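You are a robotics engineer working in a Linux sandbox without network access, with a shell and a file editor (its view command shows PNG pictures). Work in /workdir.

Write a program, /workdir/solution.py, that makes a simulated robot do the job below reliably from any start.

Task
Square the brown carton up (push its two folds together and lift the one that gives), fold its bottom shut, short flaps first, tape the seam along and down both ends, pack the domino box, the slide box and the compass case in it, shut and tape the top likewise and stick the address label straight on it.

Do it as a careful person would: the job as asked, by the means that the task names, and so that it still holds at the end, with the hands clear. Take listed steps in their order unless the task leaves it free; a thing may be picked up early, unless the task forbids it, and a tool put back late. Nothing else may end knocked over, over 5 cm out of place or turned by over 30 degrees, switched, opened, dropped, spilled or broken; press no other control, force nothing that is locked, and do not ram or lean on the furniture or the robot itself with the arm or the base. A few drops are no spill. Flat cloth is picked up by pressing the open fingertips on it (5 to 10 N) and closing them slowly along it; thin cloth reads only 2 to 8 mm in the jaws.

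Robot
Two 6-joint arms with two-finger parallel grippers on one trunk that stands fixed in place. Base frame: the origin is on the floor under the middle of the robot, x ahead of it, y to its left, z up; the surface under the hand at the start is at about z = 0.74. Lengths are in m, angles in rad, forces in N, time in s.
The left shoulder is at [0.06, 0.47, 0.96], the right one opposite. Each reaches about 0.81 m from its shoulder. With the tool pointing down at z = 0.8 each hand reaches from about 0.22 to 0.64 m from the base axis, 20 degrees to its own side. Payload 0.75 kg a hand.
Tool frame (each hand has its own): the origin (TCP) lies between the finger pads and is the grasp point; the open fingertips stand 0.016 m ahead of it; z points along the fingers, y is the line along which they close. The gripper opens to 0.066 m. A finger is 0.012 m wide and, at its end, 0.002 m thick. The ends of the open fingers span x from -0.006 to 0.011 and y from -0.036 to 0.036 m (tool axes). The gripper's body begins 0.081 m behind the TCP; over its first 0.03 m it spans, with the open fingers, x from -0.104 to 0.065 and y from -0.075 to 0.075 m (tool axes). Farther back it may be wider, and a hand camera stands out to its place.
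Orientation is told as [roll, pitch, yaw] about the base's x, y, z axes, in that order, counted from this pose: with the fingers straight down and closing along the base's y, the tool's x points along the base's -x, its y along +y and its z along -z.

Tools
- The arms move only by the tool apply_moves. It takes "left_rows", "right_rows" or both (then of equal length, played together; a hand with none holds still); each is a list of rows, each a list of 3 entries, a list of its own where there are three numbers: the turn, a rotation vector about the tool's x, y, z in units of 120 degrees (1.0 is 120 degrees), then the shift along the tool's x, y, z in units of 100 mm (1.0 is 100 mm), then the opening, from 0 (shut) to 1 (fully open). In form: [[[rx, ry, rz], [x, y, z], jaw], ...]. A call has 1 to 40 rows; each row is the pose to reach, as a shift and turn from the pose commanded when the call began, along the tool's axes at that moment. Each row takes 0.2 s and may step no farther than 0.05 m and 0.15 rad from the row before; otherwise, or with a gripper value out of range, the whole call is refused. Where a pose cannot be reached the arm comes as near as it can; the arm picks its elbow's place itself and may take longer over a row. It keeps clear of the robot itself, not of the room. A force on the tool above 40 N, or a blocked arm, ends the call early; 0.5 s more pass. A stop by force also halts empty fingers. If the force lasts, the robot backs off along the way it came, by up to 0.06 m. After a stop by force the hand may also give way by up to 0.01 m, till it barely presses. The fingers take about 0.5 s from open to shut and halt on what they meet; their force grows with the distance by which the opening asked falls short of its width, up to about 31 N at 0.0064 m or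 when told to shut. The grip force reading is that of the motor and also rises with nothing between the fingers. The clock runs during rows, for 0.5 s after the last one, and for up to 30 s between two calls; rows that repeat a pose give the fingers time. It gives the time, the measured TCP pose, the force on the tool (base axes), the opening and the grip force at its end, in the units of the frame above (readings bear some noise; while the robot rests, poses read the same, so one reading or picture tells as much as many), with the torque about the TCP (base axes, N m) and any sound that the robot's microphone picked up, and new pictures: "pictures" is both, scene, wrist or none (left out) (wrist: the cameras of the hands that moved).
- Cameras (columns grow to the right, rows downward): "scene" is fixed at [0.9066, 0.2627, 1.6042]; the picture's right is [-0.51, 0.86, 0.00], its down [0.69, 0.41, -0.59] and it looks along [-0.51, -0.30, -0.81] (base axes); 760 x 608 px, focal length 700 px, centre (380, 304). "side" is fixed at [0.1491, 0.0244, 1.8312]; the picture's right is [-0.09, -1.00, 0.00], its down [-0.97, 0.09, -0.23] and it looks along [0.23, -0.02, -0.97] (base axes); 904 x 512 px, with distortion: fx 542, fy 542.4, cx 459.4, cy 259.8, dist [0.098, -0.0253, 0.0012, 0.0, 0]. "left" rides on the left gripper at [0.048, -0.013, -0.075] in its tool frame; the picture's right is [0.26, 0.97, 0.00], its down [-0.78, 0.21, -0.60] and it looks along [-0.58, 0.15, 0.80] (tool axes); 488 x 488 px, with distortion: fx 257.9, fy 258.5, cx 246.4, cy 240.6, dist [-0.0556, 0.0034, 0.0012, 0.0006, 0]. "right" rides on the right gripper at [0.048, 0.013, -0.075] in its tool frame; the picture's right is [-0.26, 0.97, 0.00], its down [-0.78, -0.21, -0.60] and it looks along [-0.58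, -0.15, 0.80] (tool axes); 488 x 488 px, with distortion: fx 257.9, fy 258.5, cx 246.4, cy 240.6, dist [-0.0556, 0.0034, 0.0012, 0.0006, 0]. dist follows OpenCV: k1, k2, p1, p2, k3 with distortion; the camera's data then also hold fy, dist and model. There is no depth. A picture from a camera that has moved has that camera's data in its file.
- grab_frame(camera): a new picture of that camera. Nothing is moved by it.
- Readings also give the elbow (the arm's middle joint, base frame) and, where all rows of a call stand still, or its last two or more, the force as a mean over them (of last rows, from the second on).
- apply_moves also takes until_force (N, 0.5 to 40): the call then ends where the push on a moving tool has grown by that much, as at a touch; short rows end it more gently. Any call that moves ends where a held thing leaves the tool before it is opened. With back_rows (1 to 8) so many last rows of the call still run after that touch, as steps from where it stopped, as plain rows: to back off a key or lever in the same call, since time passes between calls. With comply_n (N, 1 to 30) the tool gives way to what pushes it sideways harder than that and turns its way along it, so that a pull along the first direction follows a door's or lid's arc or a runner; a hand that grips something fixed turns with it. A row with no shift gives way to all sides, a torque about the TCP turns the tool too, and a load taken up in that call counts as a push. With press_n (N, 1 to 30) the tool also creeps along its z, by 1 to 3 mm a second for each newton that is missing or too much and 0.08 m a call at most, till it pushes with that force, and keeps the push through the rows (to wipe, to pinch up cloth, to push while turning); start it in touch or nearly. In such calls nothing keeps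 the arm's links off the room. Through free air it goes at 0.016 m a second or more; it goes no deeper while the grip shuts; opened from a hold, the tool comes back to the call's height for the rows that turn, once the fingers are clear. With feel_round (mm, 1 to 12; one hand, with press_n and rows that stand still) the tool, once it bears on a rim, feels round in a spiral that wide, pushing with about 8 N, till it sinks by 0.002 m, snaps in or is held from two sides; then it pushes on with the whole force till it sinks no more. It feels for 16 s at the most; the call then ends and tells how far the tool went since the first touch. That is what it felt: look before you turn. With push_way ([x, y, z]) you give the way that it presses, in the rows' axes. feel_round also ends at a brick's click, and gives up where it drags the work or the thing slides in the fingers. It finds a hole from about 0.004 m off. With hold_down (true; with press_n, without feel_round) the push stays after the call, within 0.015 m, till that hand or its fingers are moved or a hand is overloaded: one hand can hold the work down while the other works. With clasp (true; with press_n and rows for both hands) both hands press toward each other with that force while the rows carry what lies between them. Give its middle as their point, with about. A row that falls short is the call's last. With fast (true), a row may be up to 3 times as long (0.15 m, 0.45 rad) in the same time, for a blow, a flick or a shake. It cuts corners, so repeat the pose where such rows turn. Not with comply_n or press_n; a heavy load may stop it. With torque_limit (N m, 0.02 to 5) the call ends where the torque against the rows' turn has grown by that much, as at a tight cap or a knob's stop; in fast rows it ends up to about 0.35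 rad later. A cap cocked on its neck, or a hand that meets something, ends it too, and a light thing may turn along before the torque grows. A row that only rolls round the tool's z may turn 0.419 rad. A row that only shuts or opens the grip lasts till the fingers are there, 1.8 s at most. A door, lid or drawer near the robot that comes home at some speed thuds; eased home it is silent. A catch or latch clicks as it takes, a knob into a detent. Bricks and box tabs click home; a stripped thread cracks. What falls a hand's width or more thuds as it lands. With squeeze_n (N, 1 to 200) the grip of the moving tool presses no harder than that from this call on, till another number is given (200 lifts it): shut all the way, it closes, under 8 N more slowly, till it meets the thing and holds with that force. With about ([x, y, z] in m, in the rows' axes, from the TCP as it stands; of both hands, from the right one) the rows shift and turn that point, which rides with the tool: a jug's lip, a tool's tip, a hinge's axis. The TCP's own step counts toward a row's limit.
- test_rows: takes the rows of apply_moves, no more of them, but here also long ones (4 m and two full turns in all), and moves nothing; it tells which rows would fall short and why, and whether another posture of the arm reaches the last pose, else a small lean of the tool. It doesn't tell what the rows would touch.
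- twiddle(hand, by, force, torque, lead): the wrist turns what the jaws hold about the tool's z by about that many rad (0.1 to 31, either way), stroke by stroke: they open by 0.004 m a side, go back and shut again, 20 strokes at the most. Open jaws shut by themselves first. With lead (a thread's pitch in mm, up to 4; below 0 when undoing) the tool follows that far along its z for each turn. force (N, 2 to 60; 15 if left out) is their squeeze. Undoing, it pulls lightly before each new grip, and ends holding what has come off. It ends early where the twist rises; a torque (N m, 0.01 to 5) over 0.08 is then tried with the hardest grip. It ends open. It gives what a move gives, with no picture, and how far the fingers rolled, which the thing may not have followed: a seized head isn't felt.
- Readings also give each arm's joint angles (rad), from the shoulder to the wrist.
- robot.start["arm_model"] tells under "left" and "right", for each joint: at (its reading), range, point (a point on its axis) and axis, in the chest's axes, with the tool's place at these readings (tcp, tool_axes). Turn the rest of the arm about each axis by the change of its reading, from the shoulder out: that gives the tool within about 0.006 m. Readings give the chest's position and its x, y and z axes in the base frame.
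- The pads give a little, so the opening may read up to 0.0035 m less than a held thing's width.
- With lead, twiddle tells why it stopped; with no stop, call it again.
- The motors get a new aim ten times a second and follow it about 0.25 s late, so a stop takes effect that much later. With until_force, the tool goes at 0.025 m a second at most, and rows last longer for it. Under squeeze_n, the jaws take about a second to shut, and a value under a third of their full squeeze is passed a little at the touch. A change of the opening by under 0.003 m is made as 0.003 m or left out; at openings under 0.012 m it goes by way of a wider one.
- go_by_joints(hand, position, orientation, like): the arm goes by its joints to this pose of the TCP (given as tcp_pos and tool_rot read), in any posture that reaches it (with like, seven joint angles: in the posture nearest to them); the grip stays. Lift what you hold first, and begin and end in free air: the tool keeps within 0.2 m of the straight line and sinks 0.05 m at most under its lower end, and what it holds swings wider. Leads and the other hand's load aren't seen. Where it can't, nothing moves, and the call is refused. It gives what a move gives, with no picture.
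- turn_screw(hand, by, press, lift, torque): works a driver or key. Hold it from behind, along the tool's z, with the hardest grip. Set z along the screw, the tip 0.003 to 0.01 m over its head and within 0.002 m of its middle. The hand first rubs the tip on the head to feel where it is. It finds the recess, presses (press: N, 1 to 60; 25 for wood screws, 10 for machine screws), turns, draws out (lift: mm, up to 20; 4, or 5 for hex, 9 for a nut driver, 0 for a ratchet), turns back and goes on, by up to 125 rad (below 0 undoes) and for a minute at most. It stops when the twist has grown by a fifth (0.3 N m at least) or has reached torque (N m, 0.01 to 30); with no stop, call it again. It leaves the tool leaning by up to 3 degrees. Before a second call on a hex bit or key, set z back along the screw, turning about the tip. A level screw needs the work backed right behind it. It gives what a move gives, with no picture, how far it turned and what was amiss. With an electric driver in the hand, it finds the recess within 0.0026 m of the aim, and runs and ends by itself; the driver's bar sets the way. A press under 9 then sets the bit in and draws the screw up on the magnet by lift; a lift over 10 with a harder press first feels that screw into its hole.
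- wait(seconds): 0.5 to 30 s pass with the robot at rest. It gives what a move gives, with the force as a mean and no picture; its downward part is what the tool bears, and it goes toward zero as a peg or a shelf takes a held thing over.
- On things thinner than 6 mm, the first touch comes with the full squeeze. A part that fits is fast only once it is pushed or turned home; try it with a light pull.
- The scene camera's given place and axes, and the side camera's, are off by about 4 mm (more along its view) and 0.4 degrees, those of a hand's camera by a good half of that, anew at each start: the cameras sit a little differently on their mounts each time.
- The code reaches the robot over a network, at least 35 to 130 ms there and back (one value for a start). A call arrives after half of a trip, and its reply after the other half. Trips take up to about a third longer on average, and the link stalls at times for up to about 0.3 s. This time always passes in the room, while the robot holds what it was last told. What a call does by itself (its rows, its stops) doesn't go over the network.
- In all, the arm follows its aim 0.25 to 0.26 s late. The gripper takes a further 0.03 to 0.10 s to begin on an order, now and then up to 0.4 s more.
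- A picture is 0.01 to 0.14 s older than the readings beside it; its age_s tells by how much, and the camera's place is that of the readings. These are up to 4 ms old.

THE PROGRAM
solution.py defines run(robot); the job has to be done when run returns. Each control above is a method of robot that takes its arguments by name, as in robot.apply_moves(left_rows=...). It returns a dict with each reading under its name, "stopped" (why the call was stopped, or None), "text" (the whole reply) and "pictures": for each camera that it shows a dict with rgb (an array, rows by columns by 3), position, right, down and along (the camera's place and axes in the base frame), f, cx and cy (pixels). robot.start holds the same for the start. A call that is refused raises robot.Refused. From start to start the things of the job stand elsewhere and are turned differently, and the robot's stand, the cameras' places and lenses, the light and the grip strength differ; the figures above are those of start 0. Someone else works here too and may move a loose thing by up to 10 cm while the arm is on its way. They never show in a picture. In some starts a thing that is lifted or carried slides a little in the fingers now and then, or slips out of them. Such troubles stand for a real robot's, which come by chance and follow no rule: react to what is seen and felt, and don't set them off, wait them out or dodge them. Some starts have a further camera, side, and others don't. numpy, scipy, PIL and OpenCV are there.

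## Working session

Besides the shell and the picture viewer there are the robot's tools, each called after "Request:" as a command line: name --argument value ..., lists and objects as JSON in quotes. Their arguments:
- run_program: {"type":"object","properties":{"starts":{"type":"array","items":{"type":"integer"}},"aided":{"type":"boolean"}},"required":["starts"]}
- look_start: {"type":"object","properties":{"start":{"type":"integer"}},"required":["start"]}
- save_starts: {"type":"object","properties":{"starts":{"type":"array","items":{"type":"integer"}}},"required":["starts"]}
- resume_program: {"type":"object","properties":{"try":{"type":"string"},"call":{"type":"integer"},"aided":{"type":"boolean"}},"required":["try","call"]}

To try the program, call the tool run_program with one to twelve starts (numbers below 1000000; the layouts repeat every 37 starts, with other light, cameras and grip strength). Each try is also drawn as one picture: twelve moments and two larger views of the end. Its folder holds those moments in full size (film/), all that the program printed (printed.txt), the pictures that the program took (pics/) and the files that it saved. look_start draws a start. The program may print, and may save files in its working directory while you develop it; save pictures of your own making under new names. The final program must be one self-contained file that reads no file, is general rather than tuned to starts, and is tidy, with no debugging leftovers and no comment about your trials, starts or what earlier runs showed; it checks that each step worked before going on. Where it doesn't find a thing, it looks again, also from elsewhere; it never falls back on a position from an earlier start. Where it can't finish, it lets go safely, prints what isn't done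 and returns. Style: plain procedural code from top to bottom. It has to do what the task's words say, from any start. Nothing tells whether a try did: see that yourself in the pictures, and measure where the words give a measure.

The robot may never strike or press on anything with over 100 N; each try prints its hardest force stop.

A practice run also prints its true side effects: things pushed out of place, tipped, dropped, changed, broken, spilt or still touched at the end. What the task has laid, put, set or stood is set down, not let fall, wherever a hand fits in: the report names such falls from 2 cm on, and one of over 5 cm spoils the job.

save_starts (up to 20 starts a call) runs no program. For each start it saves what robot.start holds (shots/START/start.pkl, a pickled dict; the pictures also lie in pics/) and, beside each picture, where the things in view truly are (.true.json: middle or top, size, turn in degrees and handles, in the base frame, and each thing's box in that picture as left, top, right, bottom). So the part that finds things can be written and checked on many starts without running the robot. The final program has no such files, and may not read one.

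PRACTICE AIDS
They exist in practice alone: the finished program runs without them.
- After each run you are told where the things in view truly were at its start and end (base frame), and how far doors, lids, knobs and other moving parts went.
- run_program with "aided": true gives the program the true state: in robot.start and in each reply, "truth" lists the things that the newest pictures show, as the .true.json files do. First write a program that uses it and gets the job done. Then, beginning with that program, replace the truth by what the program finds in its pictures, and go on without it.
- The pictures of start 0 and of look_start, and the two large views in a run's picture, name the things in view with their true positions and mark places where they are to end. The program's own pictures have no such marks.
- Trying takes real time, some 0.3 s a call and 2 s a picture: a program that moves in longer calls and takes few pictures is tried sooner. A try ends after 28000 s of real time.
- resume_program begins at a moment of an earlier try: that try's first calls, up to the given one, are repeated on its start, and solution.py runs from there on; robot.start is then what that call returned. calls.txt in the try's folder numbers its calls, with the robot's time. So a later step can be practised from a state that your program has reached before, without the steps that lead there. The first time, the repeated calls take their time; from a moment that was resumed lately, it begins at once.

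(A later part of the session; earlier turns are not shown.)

```bash
cd /workdir/dev; grep -E "LABEL|TROUBLE|STOP|THING label" ../runs/092_start31/log.txt ../runs/093_start29/log.txt | cut -c1-200; python3 final.py; grep -nE "DEV|log\(|peek|keep\(|truth|mark\(" ../solution.py | head; sed -n '/^def give_up/,$p' ../solution.py; sed -n '/^def fold_first_flap/,/^# ---/p' p7_fold.py | grep -v "# DEV" | head -150
```

```text
../runs/092_start31/log.txt:  THING label        [0.521 0.362] -90 err [-5.2  3.9] 0.3 spread [1.  0.6] 62/66
../runs/092_start31/log.txt:  THING label        [0.521 0.362] -90 err [-5.1  4.1] -0.3 spread [1.  0.6] 62/66
../runs/092_start31/log.txt:  THING label        [0.535 0.355] -104 err [ 9.1 -2.7] -14.2 spread [2.5 1.1] 7/41 18/96
../runs/092_start31/log.txt:  THING label        [0.541 0.362] -90 err [15.1  4.5] -0.1 spread [4.  0.4] 27/46 27/113
../runs/092_start31/log.txt:  THING label        [0.543 0.355] -105 err [16.7 -3.5] -14.8 spread [4.1 1.4] 8/38 33/99
../runs/092_start31/log.txt:  THING label        [0.531 0.372] -107 err [ 4.5 13.9] -17.3 spread [1.2 1.1] 13/50 9/133
../runs/092_start31/log.txt:  THING label        [0.524 0.362] -90 err [-2.5  4.5] 0.4 spread [0.2 0.2] 11/12 101/104
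../runs/092_start31/log.txt:  THING label        [0.524 0.362] -90 err [-2.5  4.5] 0.3 spread [0.2 0.2] 11/12 101/104
../runs/092_start31/log.txt:  THING label        [0.523 0.361] -94 err [-2.7  3. ] -3.8 spread [2.9 2.6] 26/104
../runs/092_start31/log.txt:  LABEL [-33.4  -0.1   0.6   5.6] 17/31 64/79 [1. 5. 1.] 0.0
../runs/092_start31/log.txt:  THING label        [0.375 0.022] 66 err [-0.9  5.2] -179.6 spread [0.3 0.3] 93/96 37/76
undefined set()
unused set()
2487 lines; longest 145
424:    r, g, b = np.moveaxis(np.log(rgb + 60), -1, 0)
2233:    tint = -np.diff(np.log(rgb + 10))
def give_up():
    """Put back what the hands carry; failing that, set it down where it is."""
    for hand in HANDS:
        try:
            let_go()
        except Failed as trouble:
            print('Trouble:', trouble)
        if hand in S['held']:
            down = read_pose(hand, LINK['last'])[2, :3] * -0.1
            call('apply_moves', **{hand + '_rows': [[[0, 0, 0], (k * down).tolist(), 0] for k in range(1, 41)]}, until_force=8)
            call('apply_moves', **{hand + '_rows': [[[0, 0, 0], (k * down).tolist(), 1] for k in (0, 0, 0, 0, -2, -4, -6, -8)]})
            unload(hand)


STEPS = [('finding the carton', learn_arms), ('finding the other things', find_things), ('making room', make_room),
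         ('squaring the carton', square_up), ('standing it up', stand_up), ('folding its bottom', shut_flaps),
         ('turning it', turn_for_taping), ('taping its bottom', tape_seam), ('turning it over', turn_over), ('packing', pack),
         ('folding its top', shut_flaps), ('turning it again', turn_for_taping), ('taping its top', tape_seam),
         ('labelling', stick_label), ('putting the tape gun back', tidy_up)]


def run(robot):
    begin(robot)
    for k, (_, step) in enumerate(STEPS):
        try:
            persist(step)
        except Failed:
            print('Not done:', ', '.join(name for name, _ in STEPS[k:]))
            give_up()
            return
    print('Not done well: ' + ', '.join(S['flaws']) if S['flaws'] else 'The carton is packed, taped and labelled.')
def fold_first_flap():
    """Hold the near wall with the left hand, and square the corners by folding in the right short flap."""
    (pinch,) = meet_carton(lambda: [enter('left', wall_pinches(), obstacles(['carton']), 0.5, 0.012)])
    near, _, right, _ = upper_flaps()
    move(left=pinch[1:], step=0.012)
    settle(left=pinch[2])
    grip(left=0)
    shape = np.r_[np.pi / 2, S['shape'][1:]]
    square = plates(S['carton'], S['shape'])[near % 4] @ inv(plates(np.eye(4), shape)[near % 4])
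    goal = planar(*site(), min((ALONG, -ALONG), key=lambda yaw: abs(wrap(yaw - yaw_of(square)))), square[2, 3])
    change = goal @ inv(planar(*square[:2, 3], yaw_of(square), square[2, 3]))
    move(left=[shifted(pinch[2], 0.004 * Z), shifted(change @ pinch[2], 0.004 * Z), change @ pinch[2]], step=0.008, angle=0.05)
    note_carton(change @ square, shape)
    stages = [(a, 40, 0.055, 0.028) for a in (-38, -10, 5, 25)] + [(45, 42, 0.053, 0.02), (70, 44, 0.05, 0.008)]
    paths = [[on_short('right', roll, *stage) for stage in stages + [(a, 44, 0.045) for a in (90, 110, 120)]] for roll in (1, -1)]
    path = enter('right', paths, around(right, right % 4), 1, 0.012, 14)
    move(right=path[1:6], step=0.0055)
    move(right=path[6:], jaws={'right': 0.5}, step=0.006)
    call('wait', seconds=8)
    move(right=path[-2:3:-1] + [shifted(path[4], 0.04 * Z - 0.02 * deck()[:3, 1])], step=0.012)
    set_flaps([right], [75])
    grip(left=0.5)
    move(left=change @ pinch[0], step=0.02)


def press_long_flap(hand):
    """Push a hand's long flap down, and keep the carton on the table by it."""
    flap, angle = long_flap(hand)
    paths = [[on_long(hand, roll, lean, a) for a in np.linspace(angle - 26, 90, 9)] for lean in (48, 40, 33) for roll in (1, -1)]
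    path = enter(hand, paths, around(flap, flap % 4), 0, 0.008, 14)
    move(**{hand: path[1:]}, step=0.006)
    push(**{hand: -15 * Z})
    set_flaps([flap], [90])


def release_long_flaps():
    call('wait', seconds=10)
    move(*(shifted(aimed(hand), 0.07 * Z - 0.03 * SIGN[hand] * Y) for hand in HANDS), forces={hand: np.zeros(3) for hand in HANDS}, step=0.01)
    set_flaps(upper_flaps()[:2], [53, 53])


def fold_other_flaps():
    """Fold in the left short flap, then the long flaps over both short ones. One hand always holds the carton.

    The right hand pinches the near flap so deep that its inner finger keeps the right short flap down.
    """
    near, far, right, left = upper_flaps()

    def prepare():
        shorts = [[on_short('left', roll, a, 48, 0.056, -0.018) for a in (-28, 0, 20, 45, 70, 90, 108)] for roll in (1, -1)]
        return [enter('left', shorts, around(left, left % 4), 0, 0.012, 14),
                enter('right', forked('right', -0.002, [40], -5), obstacles(['carton']), 0.4, 0.008)]

    short, fork = meet_carton(prepare, (3,) + (8,) * 8)
    move(right=fork[1], step=0.01)
    grip(right=0)
    move(right=fork[2], step=0.006, angle=0.04)
    way = unit((fork[2] - short[1])[:3, 3] * [1, 1, 0])
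    for T, force in zip(short[1:], (3.2, 4.5, 3.6, 1.8, 0, 0)):
        move(left=T, step=0.006, forces={'left': force * way, 'right': -force * way})
    check(gap(tool('left'), aimed('left'))[0] < 0.015, 'the left short flap does not fold')
    move(right=fork[3:6], step=0.006, angle=0.05)
    move(left=[short[-2], shifted(short[-2], 0.06 * Z + 0.06 * deck()[:3, 1])], step=0.012)
    set_flaps([near, right, left], [50, 90, 90])
    see_carton((2,) + (6,) * 8)
    pinch = enter('left', forked('left', 0.035, [52, 58, 64]), obstacles(['carton']), 0.4, 0.008)
    move(left=pinch[1], step=0.01)
    grip(left=0)
    move(left=pinch[3:6], step=0.006, angle=0.05)
    set_flaps([far], [50])
    for hand, path, flap in (('right', fork, near), ('left', pinch, far)):
        move(**{hand: path[6]}, step=0.006, angle=0.05)
        grip(**{hand: 0.4})
        move(**{hand: path[7]}, step=0.01)
        set_flaps([flap], [27])
        see_carton((2,) + (6,) * 8)
        press_long_flap(hand)
    release_long_flaps()


def shut_flaps():
    glance()
    clear_zone(site_zone())
    for _ in range(6):
        near, far, right, left = np.degrees(S['shape'][upper_flaps() - 3])
        check(max(near, far) < 38 or min(right, left) > 70, 'a short flap is not under the long ones')
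        if min(near, far) > 42:
            return
        if off_site() and ((right > 45 and near > 10) or not wall_pinches()):
            turn_carton(site(), ALONG)
            continue
        if right < 45 or off_site():
            fold_first_flap()
        elif max(near, far) < 38:
            fold_other_flaps()
        else:
            for hand in HANDS if far > near else HANDS[::-1]:
                see_carton()
                press_long_flap(hand)
            release_long_flaps()
        find_carton((4,) + (6,) * 8, flaps=True)
    raise Failed('the flaps do not stay folded')grep: ../runs/093_start29/log.txt: No such file or directory
```

```bash
cd /workdir; mkdir -p dev/old/v19; cp dev/p*.py solution.py dev/old/v19/; python3 -c "
import random, ast
ast.parse(open('solution.py').read())
r=random.Random(); s=[]
while len(s)<10:
    n=r.randrange(100000,999000)
    if n%37 not in [k%37 for k in s]: s.append(n)
print(s,[k%37 for k in s])"
```

```text
[920034, 314523, 308024, 291611, 983723, 110351, 746536, 572496, 186255, 278430] [29, 23, 36, 14, 4, 17, 24, 32, 34, 5]
```

```bash
cd /workdir; wc -l solution.py; head -30 solution.py; ls runs | tail -3
```

```text
2486 solution.py
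"""Set up, pack, tape and label the brown carton."""
import cv2
import numpy as np
from scipy.ndimage import map_coordinates
from scipy.sparse.csgraph import dijkstra
from scipy.spatial import ConvexHull
from scipy.spatial.distance import cdist
from scipy.spatial.transform import Rotation

TABLE = 0.74
X, Y, Z = np.eye(3)
DOWN = np.diag([-1.0, 1.0, -1.0])
HANDS = ('left', 'right')
SIGN = {'left': -1.0, 'right': 1.0}
FULL = 200

# What the program knows: commands, calibration and where things are. And the robot, with what it has last told.
S, LINK = {}, {}


class Failed(Exception):
    """A step that can't be finished."""


def check(condition, complaint):
    if not condition:
        raise Failed(complaint)


# ---------------------------------------------------------------- geometry
091_start36
092_start31
093_start29
```

Request:
run_program --starts '[920034,314523,308024,291611,983723,110351,746536,572496,186255,278430]'

```text
start 920034: the program crashed; ended at 456 s after 291 calls; force stops 0; side effects: lot gun is still touched; picture: runs/094_start920034/film.png
truly, at the start (base frame, m): brown carton middle [0.459, 0.139, 0.742], turned -101.0 degrees; domino box middle [0.458, 0.501, 0.758], turned -163.0 degrees; brown carton inside top [0.418, 0.147, 0.818], turned -101.0 degrees; slide box middle [0.477, 0.364, 0.758], turned -99.0 degrees; compass case middle [0.356, -0.386, 0.755], turned 118.0 degrees; address label middle [0.609, 0.408, 0.815], turned -93.0 degrees; brown carton back bottom flap middle [0.345, 0.009, 0.751], turned to 0.0 degrees (shut 90.0, open 0.0); brown carton back wall middle [0.43, -0.008, 0.751], turned to 178.0 degrees (shut 90.0, open 0.0); brown carton front bottom flap middle [0.375, 0.156,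 0.742], turned to 0.0 degrees (shut 90.0, open 0.0); brown carton left bottom flap middle [0.386, 0.19, 0.748], turned to 0.0 degrees (shut 90.0, open 0.0); brown carton back top flap middle [0.514, -0.025, 0.751], turned to 0.0 degrees (shut 90.0, open 0.0); brown carton left wall middle [0.466, 0.173, 0.748], turned to 2.0 degrees (shut 90.0, open 0.0); brown carton front top flap middle [0.544, 0.122, 0.742], turned to 0.0 degrees (shut 90.0, open 0.0); brown carton left top flap middle [0.547, 0.157, 0.748], turned to 0.0 degrees (shut 90.0, open 0.0); label feeder middle [0.645, 0.406, 0.777], turned -93.0 degrees; blue tape gun middle [0.599, -0.232, 0.769], turned 3.0 degrees
truly, at the end (base frame, m): brown carton middle [0.335, -0.088, 0.864], turned -22.0 degrees; domino box middle [0.458, 0.501, 0.758], turned -163.0 degrees; brown carton inside top [0.364, -0.016, 0.906], turned -22.0 degrees; slide box middle [0.477, 0.364, 0.758], turned -99.0 degrees; compass case middle [0.356, -0.386, 0.755], turned 118.0 degrees; address label middle [0.609, 0.408, 0.815], turned -93.0 degrees; blue tape gun middle [0.652, -0.334, 0.871], turned -17.0 degrees; brown carton right wall middle [0.469, -0.059, 0.864], turned to 88.2 degrees (shut 90.0, open 0.0); brown carton right top flap middle [0.469, -0.06, 0.782], turned to -0.0 degrees (shut 90.0, open 0.0); brown carton right bottom flap middle [0.434, -0.044, 0.909], turned to 88.4 degrees (shut 90.0, open 0.0); brown carton front bottom flap middle [0.346, -0.06, 0.936], turned to 51.4 degrees (shut 90.0, open 0.0); brown carton front top flap middle [0.335, -0.087, 0.778], turned to 1.0 degrees (shut 90.0, open 0.0); brown carton back bottom flap middle [0.385, 0.025, 0.936], turned to 51.6 degrees (shut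 90.0, open 0.0); yellow t-shirt middle [0.571, -0.742, 0.742], its own corners (two of the hem, then the upper outer ends) [[0.349, -0.921, 0.742], [0.331, -0.588, 0.742], [0.673, -0.484, 0.743], [0.699, -0.988, 0.743]], the middle of its top edge [0.774, -0.732, 0.742], 100% lying open; brown carton back wall middle [0.397, 0.053, 0.864], turned to 91.8 degrees (shut 90.0, open 0.0)
truly, parts that move: brown carton back bottom flap turns from 90 (shut) to 0 (open) degrees: 0 at the start, -1.5 to 90.3 on the way, 51.6 at the end; brown carton back wall turns from 90 (shut) to 0 (open) degrees: 178 at the start, 45 to 178 on the way, 91.8 at the end; brown carton front bottom flap turns from 90 (shut) to 0 (open) degrees: 0 at the start, -4.4 to 90.3 on the way, 51.4 at the end; brown carton left bottom flap turns from 90 (shut) to 0 (open) degrees: 0 at the start, 0 to 111.1 on the way, 88.4 at the end; brown carton back top flap turns from 90 (shut) to 0 (open) degrees: 0 at the start, -0.5 to 0.4 on the way, 0.1 at the end; brown carton left wall turns from 90 (shut) to 0 (open) degrees: 2 at the start, 2 to 135 on the way, 88.2 at the end; brown carton front top flap turns from 90 (shut) to 0 (open) degrees: 0 at the start, -1.3 to 4.3 on the way, 1 at the end; brown carton left top flap turns from 90 (shut) to 0 (open) degrees: 0 at the start, 0 to 0 on the way, 0 at the end
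Trouble: an arm does not reach
Traceback (most recent call last):
  File "solution.py", line 2481, in run
    persist(step)
    ~~~~~~~^^^^^^
  File "solution.py", line 2447, in persist
    let_go()
    ~~~~~~^^
  File "solution.py", line 2420, in let_go
    put_gun()
    ~~~~~~~^^
  File "solution.py", line 2086, in put_gun
    travel('right', nearest('right', shifted(arc[-1], 0.03 * Z), q[-1]), None, 0.015)
    ~~~~~~^^^^^^^^^^^^^^^^^^^^^^^^^^^^^^^^^^^^^^^^^^^^^^^^^^^^^^^^^^^^^^^^^^^^^^^^^^^
  File "solution.py", line 912, in travel
    ends = [clearance(hand, q, blocks, wide, other) for q in nodes]
            ~~~~~~~~~^^^^^^^^^^^^^^^^^^^^^^^^^^^^^^
  File "solution.py", line 891, in clearance
    centres, radii = loaded_balls(hand, q, jaw)
                     ~~~~~~~~~~~~^^^^^^^^^^^^^^
  File "solution.py", line 880, in loaded_balls
    centres, radii = arm_balls(hand, q, 0.066 * (S['jaw'][hand] if jaw is None else jaw))
                     ~~~~~~~~~^^^^^^^^^^^^^^^^^^^^^^^^^^^^^^^^^^^^^^^^^^^^^^^^^^^^^^^^^^^
  File "solution.py", line 435, in arm_balls
    F = chain(hand, q)
  File "solution.py", line 132, in chain
    for j, angle in enumerate(q + cal[:6]):
                              ~~^~~~~~~~~
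TypeError: unsupported operand type(s) for +: 'NoneType' and 'float'

start 314523: the program ran to its end; ended at 1300 s after 873 calls; force stops 0; side effects: none; picture: runs/094_start314523/film.png
truly, at the start (base frame, m): brown carton middle [0.464, 0.109, 0.742], turned -99.0 degrees; domino box middle [0.461, 0.362, 0.758], turned 96.0 degrees; brown carton inside top [0.422, 0.116, 0.818], turned -99.0 degrees; slide box middle [0.331, 0.292, 0.758], turned 25.0 degrees; compass case middle [0.427, -0.384, 0.755], turned -34.0 degrees; address label middle [0.582, 0.32, 0.815], turned -84.0 degrees; brown carton back bottom flap middle [0.355, -0.025, 0.751], turned to 0.0 degrees (shut 90.0, open 0.0); brown carton back wall middle [0.441, -0.039, 0.751], turned to 178.0 degrees (shut 90.0, open 0.0); brown carton front bottom flap middle [0.379, 0.123, 0.742], turned to 0.0 degrees (shut 90.0, open 0.0); brown carton back top flap middle [0.526, -0.052, 0.751], turned to 0.0 degrees (shut 90.0, open 0.0); brown carton right top flap middle [0.517, -0.086, 0.744], turned to -0.0 degrees (shut 90.0, open 0.0); label feeder middle [0.617, 0.323, 0.777], turned -84.0 degrees; brown carton left bottom flap middle [0.388, 0.157, 0.748], turned to 0.0 degrees (shut 90.0, open 0.0); blue tape gun middle [0.442, -0.238, 0.769], turned 1.0 degrees; brown carton left wall middle [0.469, 0.144, 0.748], turned to 2.0 degrees (shut 90.0, open 0.0); brown carton front top flap middle [0.549, 0.096, 0.742], turned to 0.0 degrees (shut 90.0, open 0.0)
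truly, at the end (base frame, m): brown carton middle [0.39, 0.058, 0.79], turned -23.0 degrees; address label middle [0.374, 0.024, 0.84], turned -113.0 degrees; blue tape gun middle [0.442, -0.251, 0.769], turned -10.0 degrees
truly, parts that move: brown carton back bottom flap turns from 90 (shut) to 0 (open) degrees: 0 at the start, -1.5 to 90.3 on the way, 90 at the end; brown carton back wall turns from 90 (shut) to 0 (open) degrees: 178 at the start, 45 to 178 on the way, 91.1 at the end; brown carton front bottom flap turns from 90 (shut) to 0 (open) degrees: 0 at the start, -4.5 to 90.3 on the way, 90 at the end; brown carton back top flap turns from 90 (shut) to 0 (open) degrees: 0 at the start, -4.8 to 90.3 on the way, 90.2 at the end; brown carton right top flap turns from 90 (shut) to 0 (open) degrees: -0 at the start, -0 to 112.5 on the way, 90 at the end; brown carton left bottom flap turns from 90 (shut) to 0 (open) degrees: 0 at the start, 0 to 111.2 on the way, 89.7 at the end; brown carton left wall turns from 90 (shut) to 0 (open) degrees: 2 at the start, 2 to 135 on the way, 88.9 at the end; brown carton front top flap turns from 90 (shut) to 0 (open) degrees: 0 at the start, -2.3 to 90.3 on the way, 90.3 at the end
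Trouble: stopped in row 5 (right hand): the held thing left the tool; the commanded pose is now the measured one
Trouble: stopped in row 5 (right hand): the held thing left the tool; the commanded pose is now the measured one
The carton is packed, taped and labelled.

start 308024: the program ran to its end; ended at 1212 s after 724 calls; force stops 0; side effects: none; picture: runs/094_start308024/film.png
truly, at the start (base frame, m): brown carton middle [0.45, 0.117, 0.742], turned -90.0 degrees; domino box middle [0.364, 0.437, 0.758], turned -164.0 degrees; brown carton inside top [0.408, 0.117, 0.818], turned -90.0 degrees; slide box middle [0.323, 0.32, 0.758], turned 99.0 degrees; compass case middle [0.507, -0.399, 0.755], turned -40.0 degrees; address label middle [0.526, 0.358, 0.815], turned -90.0 degrees; brown carton back bottom flap middle [0.364, -0.032, 0.751], turned to 0.0 degrees (shut 90.0, open 0.0); brown carton right bottom flap middle [0.368, -0.068, 0.744], turned to -0.0 degrees (shut 90.0, open 0.0); brown carton back wall middle [0.45, -0.032, 0.751], turned to 178.0 degrees (shut 90.0, open 0.0); brown carton right wall middle [0.45, -0.068, 0.744], turned to 2.0 degrees (shut 90.0, open 0.0); brown carton front bottom flap middle [0.364, 0.117, 0.742], turned to 0.0 degrees (shut 90.0, open 0.0); brown carton left bottom flap middle [0.368, 0.153, 0.748], turned to 0.0 degrees (shut 90.0, open 0.0); brown carton left wall middle [0.45, 0.153, 0.748], turned to 2.0 degrees (shut 90.0, open 0.0); brown carton back top flap middle [0.536, -0.032, 0.751], turned to 0.0 degrees (shut 90.0, open 0.0); brown carton right top flap middle [0.532, -0.068, 0.744], turned to -0.0 degrees (shut 90.0, open 0.0); brown carton front top flap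 middle [0.536, 0.117, 0.742], turned to 0.0 degrees (shut 90.0, open 0.0)
truly, at the end (base frame, m): brown carton middle [0.392, 0.059, 0.79], turned -24.0 degrees; address label middle [0.375, 0.025, 0.84], turned -114.0 degrees; blue tape gun middle [0.456, -0.265, 0.769], turned 0.0 degrees; label feeder middle [0.561, 0.357, 0.777], turned -90.0 degrees
truly, parts that move: brown carton back bottom flap turns from 90 (shut) to 0 (open) degrees: 0 at the start, -1.5 to 90.3 on the way, 90 at the end; brown carton right bottom flap turns from 90 (shut) to 0 (open) degrees: -0 at the start, -0 to 115.7 on the way, 89.7 at the end; brown carton back wall turns from 90 (shut) to 0 (open) degrees: 178 at the start, 45 to 178 on the way, 91.2 at the end; brown carton right wall turns from 90 (shut) to 0 (open) degrees: 2 at the start, 2 to 135 on the way, 88.8 at the end; brown carton front bottom flap turns from 90 (shut) to 0 (open) degrees: 0 at the start, -4.8 to 90.3 on the way, 90 at the end; brown carton left bottom flap turns from 90 (shut) to 0 (open) degrees: 0 at the start, 0 to 111.3 on the way, 89.7 at the end; brown carton left wall turns from 90 (shut) to 0 (open) degrees: 2 at the start, 2 to 135 on the way, 88.8 at the end; brown carton back top flap turns from 90 (shut) to 0 (open) degrees: 0 at the start, -5.2 to 90.3 on the way, 90.2 at the end
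Trouble: stopped in row 5 (left hand): the held thing left the tool; the commanded pose is now the measured one
The carton is packed, taped and labelled.

start 291611: the program ran to its end; ended at 542 s after 358 calls; force stops 0; side effects: none; picture: runs/094_start291611/film.png
truly, at the start (base frame, m): brown carton middle [0.443, 0.168, 0.742], turned -97.0 degrees; domino box middle [0.419, 0.459, 0.758], turned -40.0 degrees; brown carton inside top [0.401, 0.173, 0.818], turned -97.0 degrees; slide box middle [0.424, 0.337, 0.758], turned -4.0 degrees; compass case middle [0.523, -0.332, 0.755], turned 85.0 degrees; address label middle [0.614, 0.386, 0.815], turned -83.0 degrees; brown carton back bottom flap middle [0.339, 0.03, 0.751], turned to 0.0 degrees (shut 90.0, open 0.0); brown carton back wall middle [0.425, 0.019, 0.751], turned to 178.0 degrees (shut 90.0, open 0.0); brown carton front bottom flap middle [0.357, 0.178, 0.742], turned to 0.0 degrees (shut 90.0, open 0.0); brown carton back top flap middle [0.511, 0.009, 0.751], turned to 0.0 degrees (shut 90.0, open 0.0); brown carton left bottom flap middle [0.365, 0.213, 0.748], turned to 0.0 degrees (shut 90.0, open 0.0); brown carton left wall middle [0.447, 0.203, 0.748], turned to 2.0 degrees (shut 90.0, open 0.0); blue tape gun middle [0.48, -0.184, 0.769], turned 6.0 degrees; label feeder middle [0.65, 0.39, 0.777], turned -83.0 degrees; brown carton left top flap middle [0.529, 0.193, 0.748], turned to 0.0 degrees (shut 90.0, open 0.0); brown carton front top flap middle [0.529, 0.157, 0.742], turned to 0.0 degrees (shut 90.0, open 0.0)
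truly, at the end (base frame, m): brown carton middle [0.411, 0.081, 0.851], turned 93.0 degrees; domino box middle [0.419, 0.459, 0.758], turned -40.0 degrees; brown carton inside top [0.353, 0.141, 0.824], turned 93.0 degrees; slide box middle [0.424, 0.337, 0.758], turned -4.0 degrees; compass case middle [0.523, -0.332, 0.755], turned 85.0 degrees; address label middle [0.614, 0.386, 0.815], turned -83.0 degrees; brown carton right wall middle [0.393, 0.2, 0.954], turned to 66.9 degrees (shut 90.0, open 0.0); brown carton right top flap middle [0.473, 0.217, 0.948], turned to 0.1 degrees (shut 90.0, open 0.0); brown carton right bottom flap middle [0.321, 0.184, 0.932], turned to 43.5 degrees (shut 90.0, open 0.0); brown carton back wall middle [0.379, 0.231, 0.85], turned to 113.1 degrees (shut 90.0, open 0.0); brown carton back bottom flap middle [0.301, 0.241, 0.843], turned to -49.5 degrees (shut 90.0, open 0.0); brown carton back top flap middle [0.463, 0.248, 0.844], turned to 1.1 degrees (shut 90.0, open 0.0)
truly, parts that move: brown carton back bottom flap turns from 90 (shut) to 0 (open) degrees: 0 at the start, -89.6 to 0.2 on the way, -49.5 at the end; brown carton back wall turns from 90 (shut) to 0 (open) degrees: 178 at the start, 45 to 178 on the way, 113.1 at the end; brown carton front bottom flap turns from 90 (shut) to 0 (open) degrees: 0 at the start, -127.7 to 48.9 on the way, -75.9 at the end; brown carton back top flap turns from 90 (shut) to 0 (open) degrees: 0 at the start, -1.7 to 1.4 on the way, 1.1 at the end; brown carton left bottom flap turns from 90 (shut) to 0 (open) degrees: 0 at the start, 0 to 110.7 on the way, 43.2 at the end; brown carton left wall turns from 90 (shut) to 0 (open) degrees: 2 at the start, 2 to 135 on the way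, 66.9 at the end; brown carton left top flap turns from 90 (shut) to 0 (open) degrees: 0 at the start, 0 to 3.8 on the way, 2.6 at the end; brown carton front top flap turns from 90 (shut) to 0 (open) degrees: 0 at the start, -1.4 to 2.2 on the way, 0.8 at the end
Trouble: the carton is not as it should be
Trouble: the carton is not as it should be
Trouble: the carton is not as it should be
Trouble: the carton is not as it should be
Trouble: the carton is not as it should be
Trouble: the carton is not as it should be
Not done: folding its bottom, turning it, taping its bottom, turning it over, packing, folding its top, turning it again, taping its top, labelling, putting the tape gun back

start 983723: the program ran to its end; ended at 1167 s after 727 calls; force stops 0; side effects: none; picture: runs/094_start983723/film.png
truly, at the start (base frame, m): brown carton middle [0.435, 0.027, 0.742], turned -118.0 degrees; domino box middle [0.357, 0.363, 0.758], turned -173.0 degrees; brown carton inside top [0.398, 0.047, 0.818], turned -118.0 degrees; slide box middle [0.336, 0.265, 0.758], turned 23.0 degrees; compass case middle [0.359, -0.44, 0.755], turned 19.0 degrees; address label middle [0.474, 0.298, 0.815], turned -99.0 degrees; brown carton back bottom flap middle [0.288, -0.064, 0.751], turned to 0.0 degrees (shut 90.0, open 0.0); brown carton right bottom flap middle [0.275, -0.097, 0.744], turned to -0.0 degrees (shut 90.0, open 0.0); brown carton left bottom flap middle [0.379, 0.097, 0.748], turned to 0.0 degrees (shut 90.0, open 0.0); label feeder middle [0.509, 0.293, 0.777], turned -99.0 degrees; brown carton back wall middle [0.364, -0.105, 0.751], turned to 178.0 degrees (shut 90.0, open 0.0); brown carton front bottom flap middle [0.359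, 0.068, 0.742], turned to 0.0 degrees (shut 90.0, open 0.0); brown carton left wall middle [0.452, 0.058, 0.748], turned to 2.0 degrees (shut 90.0, open 0.0); brown carton back top flap middle [0.44, -0.146, 0.751], turned to 0.0 degrees (shut 90.0, open 0.0); brown carton front top flap middle [0.511, -0.013, 0.742], turned to 0.0 degrees (shut 90.0, open 0.0); brown carton left top flap middle [0.524, 0.019, 0.748], turned to 0.0 degrees (shut 90.0, open 0.0)
truly, at the end (base frame, m): brown carton middle [0.386, 0.057, 0.79], turned -24.0 degrees; address label middle [0.37, 0.021, 0.84], turned -114.0 degrees; label feeder middle [0.509, 0.293, 0.777], turned -99.0 degrees; blue tape gun middle [0.478, -0.278, 0.769], turned 8.0 degrees
truly, parts that move: brown carton back bottom flap turns from 90 (shut) to 0 (open) degrees: 0 at the start, -1.5 to 90.3 on the way, 90 at the end; brown carton right bottom flap turns from 90 (shut) to 0 (open) degrees: -0 at the start, -0 to 114.9 on the way, 89.7 at the end; brown carton left bottom flap turns from 90 (shut) to 0 (open) degrees: 0 at the start, 0 to 112.2 on the way, 89.7 at the end; brown carton back wall turns from 90 (shut) to 0 (open) degrees: 178 at the start, 45 to 178 on the way, 91.3 at the end; brown carton front bottom flap turns from 90 (shut) to 0 (open) degrees: 0 at the start, -4 to 90.3 on the way, 90 at the end; brown carton left wall turns from 90 (shut) to 0 (open) degrees: 2 at the start, 2 to 135 on the way, 88.7 at the end; brown carton back top flap turns from 90 (shut) to 0 (open) degrees: 0 at the start, -4.7 to 90.3 on the way, 90.2 at the end; brown carton front top flap turns from 90 (shut) to 0 (open) degrees: 0 at the start, -2.7 to 90.3 on the way, 90.3 at the end
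The carton is packed, taped and labelled.

start 110351: the program ran to its end; ended at 1124 s after 673 calls; force stops 0; side effects: none; picture: runs/094_start110351/film.png
truly, at the start (base frame, m): brown carton middle [0.362, 0.058, 0.742], turned -74.0 degrees; domino box middle [0.447, 0.347, 0.758], turned 58.0 degrees; brown carton inside top [0.321, 0.047, 0.818], turned -74.0 degrees; slide box middle [0.318, 0.249, 0.758], turned 171.0 degrees; compass case middle [0.489, -0.442, 0.755], turned 135.0 degrees; address label middle [0.597, 0.267, 0.815], turned -79.0 degrees; brown carton back bottom flap middle [0.32, -0.11, 0.751], turned to 0.0 degrees (shut 90.0, open 0.0); brown carton back wall middle [0.403, -0.086, 0.751], turned to 178.0 degrees (shut 90.0, open 0.0); brown carton front bottom flap middle [0.279, 0.035, 0.742], turned to 0.0 degrees (shut 90.0, open 0.0); brown carton back top flap middle [0.486, -0.062, 0.751], turned to 0.0 degrees (shut 90.0, open 0.0); brown carton left bottom flap middle [0.273, 0.069, 0.748], turned to 0.0 degrees (shut 90.0, open 0.0); brown carton left wall middle [0.352, 0.092, 0.748], turned to 2.0 degrees (shut 90.0, open 0.0); brown carton right top flap middle [0.492, -0.097, 0.744], turned to -0.0 degrees (shut 90.0, open 0.0); brown carton front top flap middle [0.445, 0.082, 0.742], turned to 0.0 degrees (shut 90.0, open 0.0); brown carton left top flap middle [0.432, 0.114, 0.748], turned to 0.0 degrees (shut 90.0, open 0.0); blue tape gun middle [0.447, -0.297, 0.769], turned 9.0 degrees
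truly, at the end (base frame, m): brown carton middle [0.383, 0.058, 0.79], turned -23.0 degrees; address label middle [0.367, 0.023, 0.84], turned -112.0 degrees; blue tape gun middle [0.448, -0.309, 0.769], turned -1.0 degrees
truly, parts that move: brown carton back bottom flap turns from 90 (shut) to 0 (open) degrees: 0 at the start, -1.5 to 90.3 on the way, 90 at the end; brown carton back wall turns from 90 (shut) to 0 (open) degrees: 178 at the start, 45 to 178 on the way, 90.8 at the end; brown carton front bottom flap turns from 90 (shut) to 0 (open) degrees: 0 at the start, -5 to 90.3 on the way, 90 at the end; brown carton back top flap turns from 90 (shut) to 0 (open) degrees: 0 at the start, -5.2 to 90.3 on the way, 90.2 at the end; brown carton left bottom flap turns from 90 (shut) to 0 (open) degrees: 0 at the start, 0 to 111.2 on the way, 89.7 at the end; brown carton left wall turns from 90 (shut) to 0 (open) degrees: 2 at the start, 2 to 135 on the way, 89.2 at the end; brown carton right top flap turns from 90 (shut) to 0 (open) degrees: -0 at the start, -0 to 112.4 on the way, 90 at the end; brown carton front top flap turns from 90 (shut) to 0 (open) degrees: 0 at the start, -1.8 to 90.3 on the way, 90.3 at the end
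The carton is packed, taped and labelled.

start 746536: the program ran to its end; ended at 1178 s after 779 calls; force stops 0; side effects: none; picture: runs/094_start746536/film.png
truly, at the start (base frame, m): brown carton middle [0.497, 0.02, 0.742], turned -106.0 degrees; domino box middle [0.36, 0.369, 0.758], turned 169.0 degrees; brown carton inside top [0.456, 0.032, 0.818], turned -106.0 degrees; slide box middle [0.528, 0.249, 0.758], turned 79.0 degrees; compass case middle [0.505, -0.492, 0.755], turned -35.0 degrees; address label middle [0.624, 0.327, 0.815], turned -89.0 degrees; brown carton left bottom flap middle [0.428, 0.077, 0.748], turned to 0.0 degrees (shut 90.0, open 0.0); brown carton front bottom flap middle [0.414, 0.044, 0.742], turned to 0.0 degrees (shut 90.0, open 0.0); brown carton back bottom flap middle [0.371, -0.099, 0.751], turned to 0.0 degrees (shut 90.0, open 0.0); brown carton right bottom flap middle [0.365, -0.134, 0.744], turned to -0.0 degrees (shut 90.0, open 0.0); brown carton left wall middle [0.507, 0.053, 0.748], turned to 2.0 degrees (shut 90.0, open 0.0); brown carton back wall middle [0.454, -0.124, 0.751], turned to 178.0 degrees (shut 90.0, open 0.0); label feeder middle [0.66, 0.328, 0.777], turned -89.0 degrees; brown carton right wall middle [0.444, -0.158, 0.744], turned to 2.0 degrees (shut 90.0, open 0.0); brown carton left top flap middle [0.586, 0.03, 0.748], turned to 0.0 degrees (shut 90.0, open 0.0); brown carton front top flap middle [0.58, -0.005, 0.742], turned to 0.0 degrees (shut 90.0, open 0.0)
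truly, at the end (base frame, m): brown carton middle [0.393, 0.056, 0.79], turned -24.0 degrees; address label middle [0.377, 0.02, 0.84], turned -113.0 degrees; blue tape gun middle [0.477, -0.331, 0.769], turned 15.0 degrees
truly, parts that move: brown carton left bottom flap turns from 90 (shut) to 0 (open) degrees: 0 at the start, 0 to 111.5 on the way, 89.7 at the end; brown carton front bottom flap turns from 90 (shut) to 0 (open) degrees: 0 at the start, -4 to 90.3 on the way, 90 at the end; brown carton back bottom flap turns from 90 (shut) to 0 (open) degrees: 0 at the start, -1.3 to 90.3 on the way, 90 at the end; brown carton right bottom flap turns from 90 (shut) to 0 (open) degrees: -0 at the start, -0 to 113.8 on the way, 89.7 at the end; brown carton left wall turns from 90 (shut) to 0 (open) degrees: 2 at the start, 2 to 135 on the way, 89 at the end; brown carton back wall turns from 90 (shut) to 0 (open) degrees: 178 at the start, 45 to 178 on the way, 91 at the end; brown carton right wall turns from 90 (shut) to 0 (open) degrees: 2 at the start, 2 to 135 on the way, 89 at the end; brown carton left top flap turns from 90 (shut) to 0 (open) degrees: 0 at the start, 0 to 112.1 on the way, 90 at the end
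The carton is packed, taped and labelled.

start 572496: the program ran to its end; ended at 1192 s after 757 calls; force stops 0; side effects: none; picture: runs/094_start572496/film.png
truly, at the start (base frame, m): brown carton middle [0.45, 0.117, 0.742], turned -90.0 degrees; domino box middle [0.361, 0.453, 0.758], turned -20.0 degrees; brown carton inside top [0.408, 0.117, 0.818], turned -90.0 degrees; slide box middle [0.401, 0.33, 0.758], turned -26.0 degrees; compass case middle [0.377, -0.398, 0.755], turned -170.0 degrees; address label middle [0.526, 0.358, 0.815], turned -90.0 degrees; brown carton back bottom flap middle [0.364, -0.032, 0.751], turned to 0.0 degrees (shut 90.0, open 0.0); brown carton front bottom flap middle [0.364, 0.117, 0.742], turned to 0.0 degrees (shut 90.0, open 0.0); brown carton back wall middle [0.45, -0.032, 0.751], turned to 178.0 degrees (shut 90.0, open 0.0); brown carton left bottom flap middle [0.368, 0.153, 0.748], turned to 0.0 degrees (shut 90.0, open 0.0); brown carton left wall middle [0.45, 0.153, 0.748], turned to 2.0 degrees (shut 90.0, open 0.0); brown carton back top flap middle [0.536, -0.032, 0.751], turned to 0.0 degrees (shut 90.0, open 0.0); brown carton front top flap middle [0.536, 0.117, 0.742], turned to 0.0 degrees (shut 90.0, open 0.0); brown carton left top flap middle [0.532, 0.153, 0.748], turned to 0.0 degrees (shut 90.0, open 0.0); label feeder middle [0.561, 0.357, 0.777], turned -90.0 degrees; blue tape gun middle [0.454, -0.254, 0.769], turned 10.0 degrees
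truly, at the end (base frame, m): brown carton middle [0.391, 0.058, 0.79], turned -24.0 degrees; address label middle [0.376, 0.022, 0.84], turned -114.0 degrees; blue tape gun middle [0.454, -0.264, 0.769], turned 0.0 degrees; label feeder middle [0.561, 0.357, 0.777], turned -90.0 degrees
truly, parts that move: brown carton back bottom flap turns from 90 (shut) to 0 (open) degrees: 0 at the start, -1.5 to 90.3 on the way, 90 at the end; brown carton front bottom flap turns from 90 (shut) to 0 (open) degrees: 0 at the start, -4.9 to 90.3 on the way, 90 at the end; brown carton back wall turns from 90 (shut) to 0 (open) degrees: 178 at the start, 45 to 178 on the way, 91.4 at the end; brown carton left bottom flap turns from 90 (shut) to 0 (open) degrees: 0 at the start, 0 to 112.3 on the way, 89.7 at the end; brown carton left wall turns from 90 (shut) to 0 (open) degrees: 2 at the start, 2 to 135 on the way, 88.6 at the end; brown carton back top flap turns from 90 (shut) to 0 (open) degrees: 0 at the start, -5.7 to 90.3 on the way, 90.2 at the end; brown carton front top flap turns from 90 (shut) to 0 (open) degrees: 0 at the start, -1.4 to 90.3 on the way, 90.3 at the end; brown carton left top flap turns from 90 (shut) to 0 (open) degrees: 0 at the start, 0 to 112 on the way, 90 at the end
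The carton is packed, taped and labelled.

start 186255: the program ran to its end; ended at 1114 s after 673 calls; force stops 0; side effects: none; picture: runs/094_start186255/film.png
truly, at the start (base frame, m): brown carton middle [0.45, 0.067, 0.742], turned -90.0 degrees; domino box middle [0.367, 0.368, 0.758], turned -2.0 degrees; brown carton inside top [0.408, 0.067, 0.818], turned -90.0 degrees; slide box middle [0.328, 0.248, 0.758], turned 160.0 degrees; compass case middle [0.431, -0.482, 0.755], turned -152.0 degrees; address label middle [0.526, 0.308, 0.815], turned -90.0 degrees; brown carton back bottom flap middle [0.364, -0.082, 0.751], turned to 0.0 degrees (shut 90.0, open 0.0); brown carton left bottom flap middle [0.368, 0.103, 0.748], turned to 0.0 degrees (shut 90.0, open 0.0); brown carton back wall middle [0.45, -0.082, 0.751], turned to 178.0 degrees (shut 90.0, open 0.0); brown carton front bottom flap middle [0.364, 0.067, 0.742], turned to 0.0 degrees (shut 90.0, open 0.0); brown carton left wall middle [0.45, 0.103, 0.748], turned to 2.0 degrees (shut 90.0, open 0.0); label feeder middle [0.561, 0.307, 0.777], turned -90.0 degrees; brown carton back top flap middle [0.536, -0.082, 0.751], turned to 0.0 degrees (shut 90.0, open 0.0); brown carton left top flap middle [0.532, 0.103, 0.748], turned to 0.0 degrees (shut 90.0, open 0.0); brown carton front top flap middle [0.536, 0.067, 0.742], turned to 0.0 degrees (shut 90.0, open 0.0); blue tape gun middle [0.454, -0.304, 0.769], turned 10.0 degrees
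truly, at the end (base frame, m): brown carton middle [0.386, 0.055, 0.79], turned -24.0 degrees; address label middle [0.371, 0.02, 0.84], turned -114.0 degrees; blue tape gun middle [0.457, -0.317, 0.769], turned -1.0 degrees; label feeder middle [0.561, 0.307, 0.777], turned -90.0 degrees
truly, parts that move: brown carton back bottom flap turns from 90 (shut) to 0 (open) degrees: 0 at the start, -1.5 to 90.3 on the way, 90 at the end; brown carton left bottom flap turns from 90 (shut) to 0 (open) degrees: 0 at the start, 0 to 111.7 on the way, 89.7 at the end; brown carton back wall turns from 90 (shut) to 0 (open) degrees: 178 at the start, 45 to 178 on the way, 91.2 at the end; brown carton front bottom flap turns from 90 (shut) to 0 (open) degrees: 0 at the start, -4.7 to 90.3 on the way, 90 at the end; brown carton left wall turns from 90 (shut) to 0 (open) degrees: 2 at the start, 2 to 135 on the way, 88.8 at the end; brown carton back top flap turns from 90 (shut) to 0 (open) degrees: 0 at the start, -5.4 to 90.3 on the way, 90.2 at the end; brown carton left top flap turns from 90 (shut) to 0 (open) degrees: 0 at the start, 0 to 111.4 on the way, 90 at the end; brown carton front top flap turns from 90 (shut) to 0 (open) degrees: 0 at the start, -1.8 to 90.3 on the way, 90.3 at the end
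The carton is packed, taped and labelled.

start 278430: the program ran to its end; ended at 1352 s after 813 calls; force stops 0; side effects: none; picture: runs/094_start278430/film.png
truly, at the start (base frame, m): brown carton middle [0.375, 0.129, 0.742], turned -98.0 degrees; domino box middle [0.359, 0.411, 0.758], turned 30.0 degrees; brown carton inside top [0.334, 0.135, 0.818], turned -98.0 degrees; slide box middle [0.314, 0.298, 0.758], turned -168.0 degrees; compass case middle [0.379, -0.427, 0.755], turned -137.0 degrees; address label middle [0.605, 0.339, 0.815], turned -81.0 degrees; brown carton back bottom flap middle [0.269, -0.008, 0.751], turned to 0.0 degrees (shut 90.0, open 0.0); brown carton back wall middle [0.354, -0.02, 0.751], turned to 178.0 degrees (shut 90.0, open 0.0); brown carton back top flap middle [0.44, -0.032, 0.751], turned to 0.0 degrees (shut 90.0, open 0.0); brown carton front bottom flap middle [0.29, 0.141, 0.742], turned to 0.0 degrees (shut 90.0, open 0.0); brown carton left bottom flap middle [0.299, 0.175, 0.748], turned to 0.0 degrees (shut 90.0, open 0.0); brown carton left wall middle [0.38, 0.164, 0.748], turned to 2.0 degrees (shut 90.0, open 0.0); label feeder middle [0.64, 0.345, 0.777], turned -81.0 degrees; brown carton left top flap middle [0.462, 0.152, 0.748], turned to 0.0 degrees (shut 90.0, open 0.0); brown carton front top flap middle [0.461, 0.117, 0.742], turned to 0.0 degrees (shut 90.0, open 0.0); blue tape gun middle [0.472, -0.27, 0.769], turned 12.0 degrees
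truly, at the end (base frame, m): brown carton middle [0.373, 0.059, 0.79], turned -23.0 degrees; address label middle [0.358, 0.025, 0.84], turned -113.0 degrees; blue tape gun middle [0.474, -0.283, 0.769], turned 1.0 degrees
truly, parts that move: brown carton back bottom flap turns from 90 (shut) to 0 (open) degrees: 0 at the start, -1.5 to 90.3 on the way, 90 at the end; brown carton back wall turns from 90 (shut) to 0 (open) degrees: 178 at the start, 45 to 178 on the way, 91.3 at the end; brown carton back top flap turns from 90 (shut) to 0 (open) degrees: 0 at the start, -4.8 to 90.3 on the way, 90.2 at the end; brown carton front bottom flap turns from 90 (shut) to 0 (open) degrees: 0 at the start, -5 to 90.3 on the way, 90 at the end; brown carton left bottom flap turns from 90 (shut) to 0 (open) degrees: 0 at the start, 0 to 111.5 on the way, 89.7 at the end; brown carton left wall turns from 90 (shut) to 0 (open) degrees: 2 at the start, 2 to 135 on the way, 88.7 at the end; brown carton left top flap turns from 90 (shut) to 0 (open) degrees: 0 at the start, 0 to 111 on the way, 90 at the end; brown carton front top flap turns from 90 (shut) to 0 (open) degrees: 0 at the start, -1.8 to 90.3 on the way, 90.3 at the end
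Trouble: the tape does not take on the far end
Trouble: the tape does not take on the far end
The carton is packed, taped and labelled.
```

```bash
cd /workdir; ls runs | tail -12; cat runs/094_start920034/printed.txt | head; tail -40 runs/094_start920034/calls.txt | cut -c1-220
```

```text
092_start31
093_start29
094_start110351
094_start186255
094_start278430
094_start291611
094_start308024
094_start314523
094_start572496
094_start746536
094_start920034
094_start983723
Trouble: an arm does not reach
Traceback (most recent call last):
  File "solution.py", line 2481, in run
    persist(step)
    ~~~~~~~^^^^^^
  File "solution.py", line 2447, in persist
252 402.1 s grab_frame
253 402.2 s grab_frame
254 407.2 s apply_moves
255 412.3 s apply_moves
256 412.4 s grab_frame
257 412.5 s grab_frame
258 412.6 s grab_frame
259 412.7 s grab_frame
260 414.6 s apply_moves
261 416.0 s apply_moves
262 417.4 s apply_moves
263 418.9 s apply_moves
264 420.5 s apply_moves
265 422.0 s apply_moves
266 423.4 s apply_moves
267 424.8 s apply_moves
268 426.3 s apply_moves
269 427.5 s apply_moves
270 429.4 s apply_moves
271 431.3 s apply_moves
272 431.4 s grab_frame
273 431.5 s grab_frame
274 431.6 s grab_frame
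275 431.7 s grab_frame
276 432.1 s grab_frame
277 432.2 s grab_frame
278 436.1 s apply_moves
279 436.2 s grab_frame
280 436.4 s grab_frame
281 436.5 s grab_frame
282 439.1 s apply_moves
283 441.1 s apply_moves
284 445.6 s apply_moves
285 446.4 s go_by_joints
286 447.2 s go_by_joints
287 448.6 s apply_moves
288 449.4 s apply_moves
289 451.3 s apply_moves
290 453.1 s apply_moves
291 455.8 s apply_moves
```

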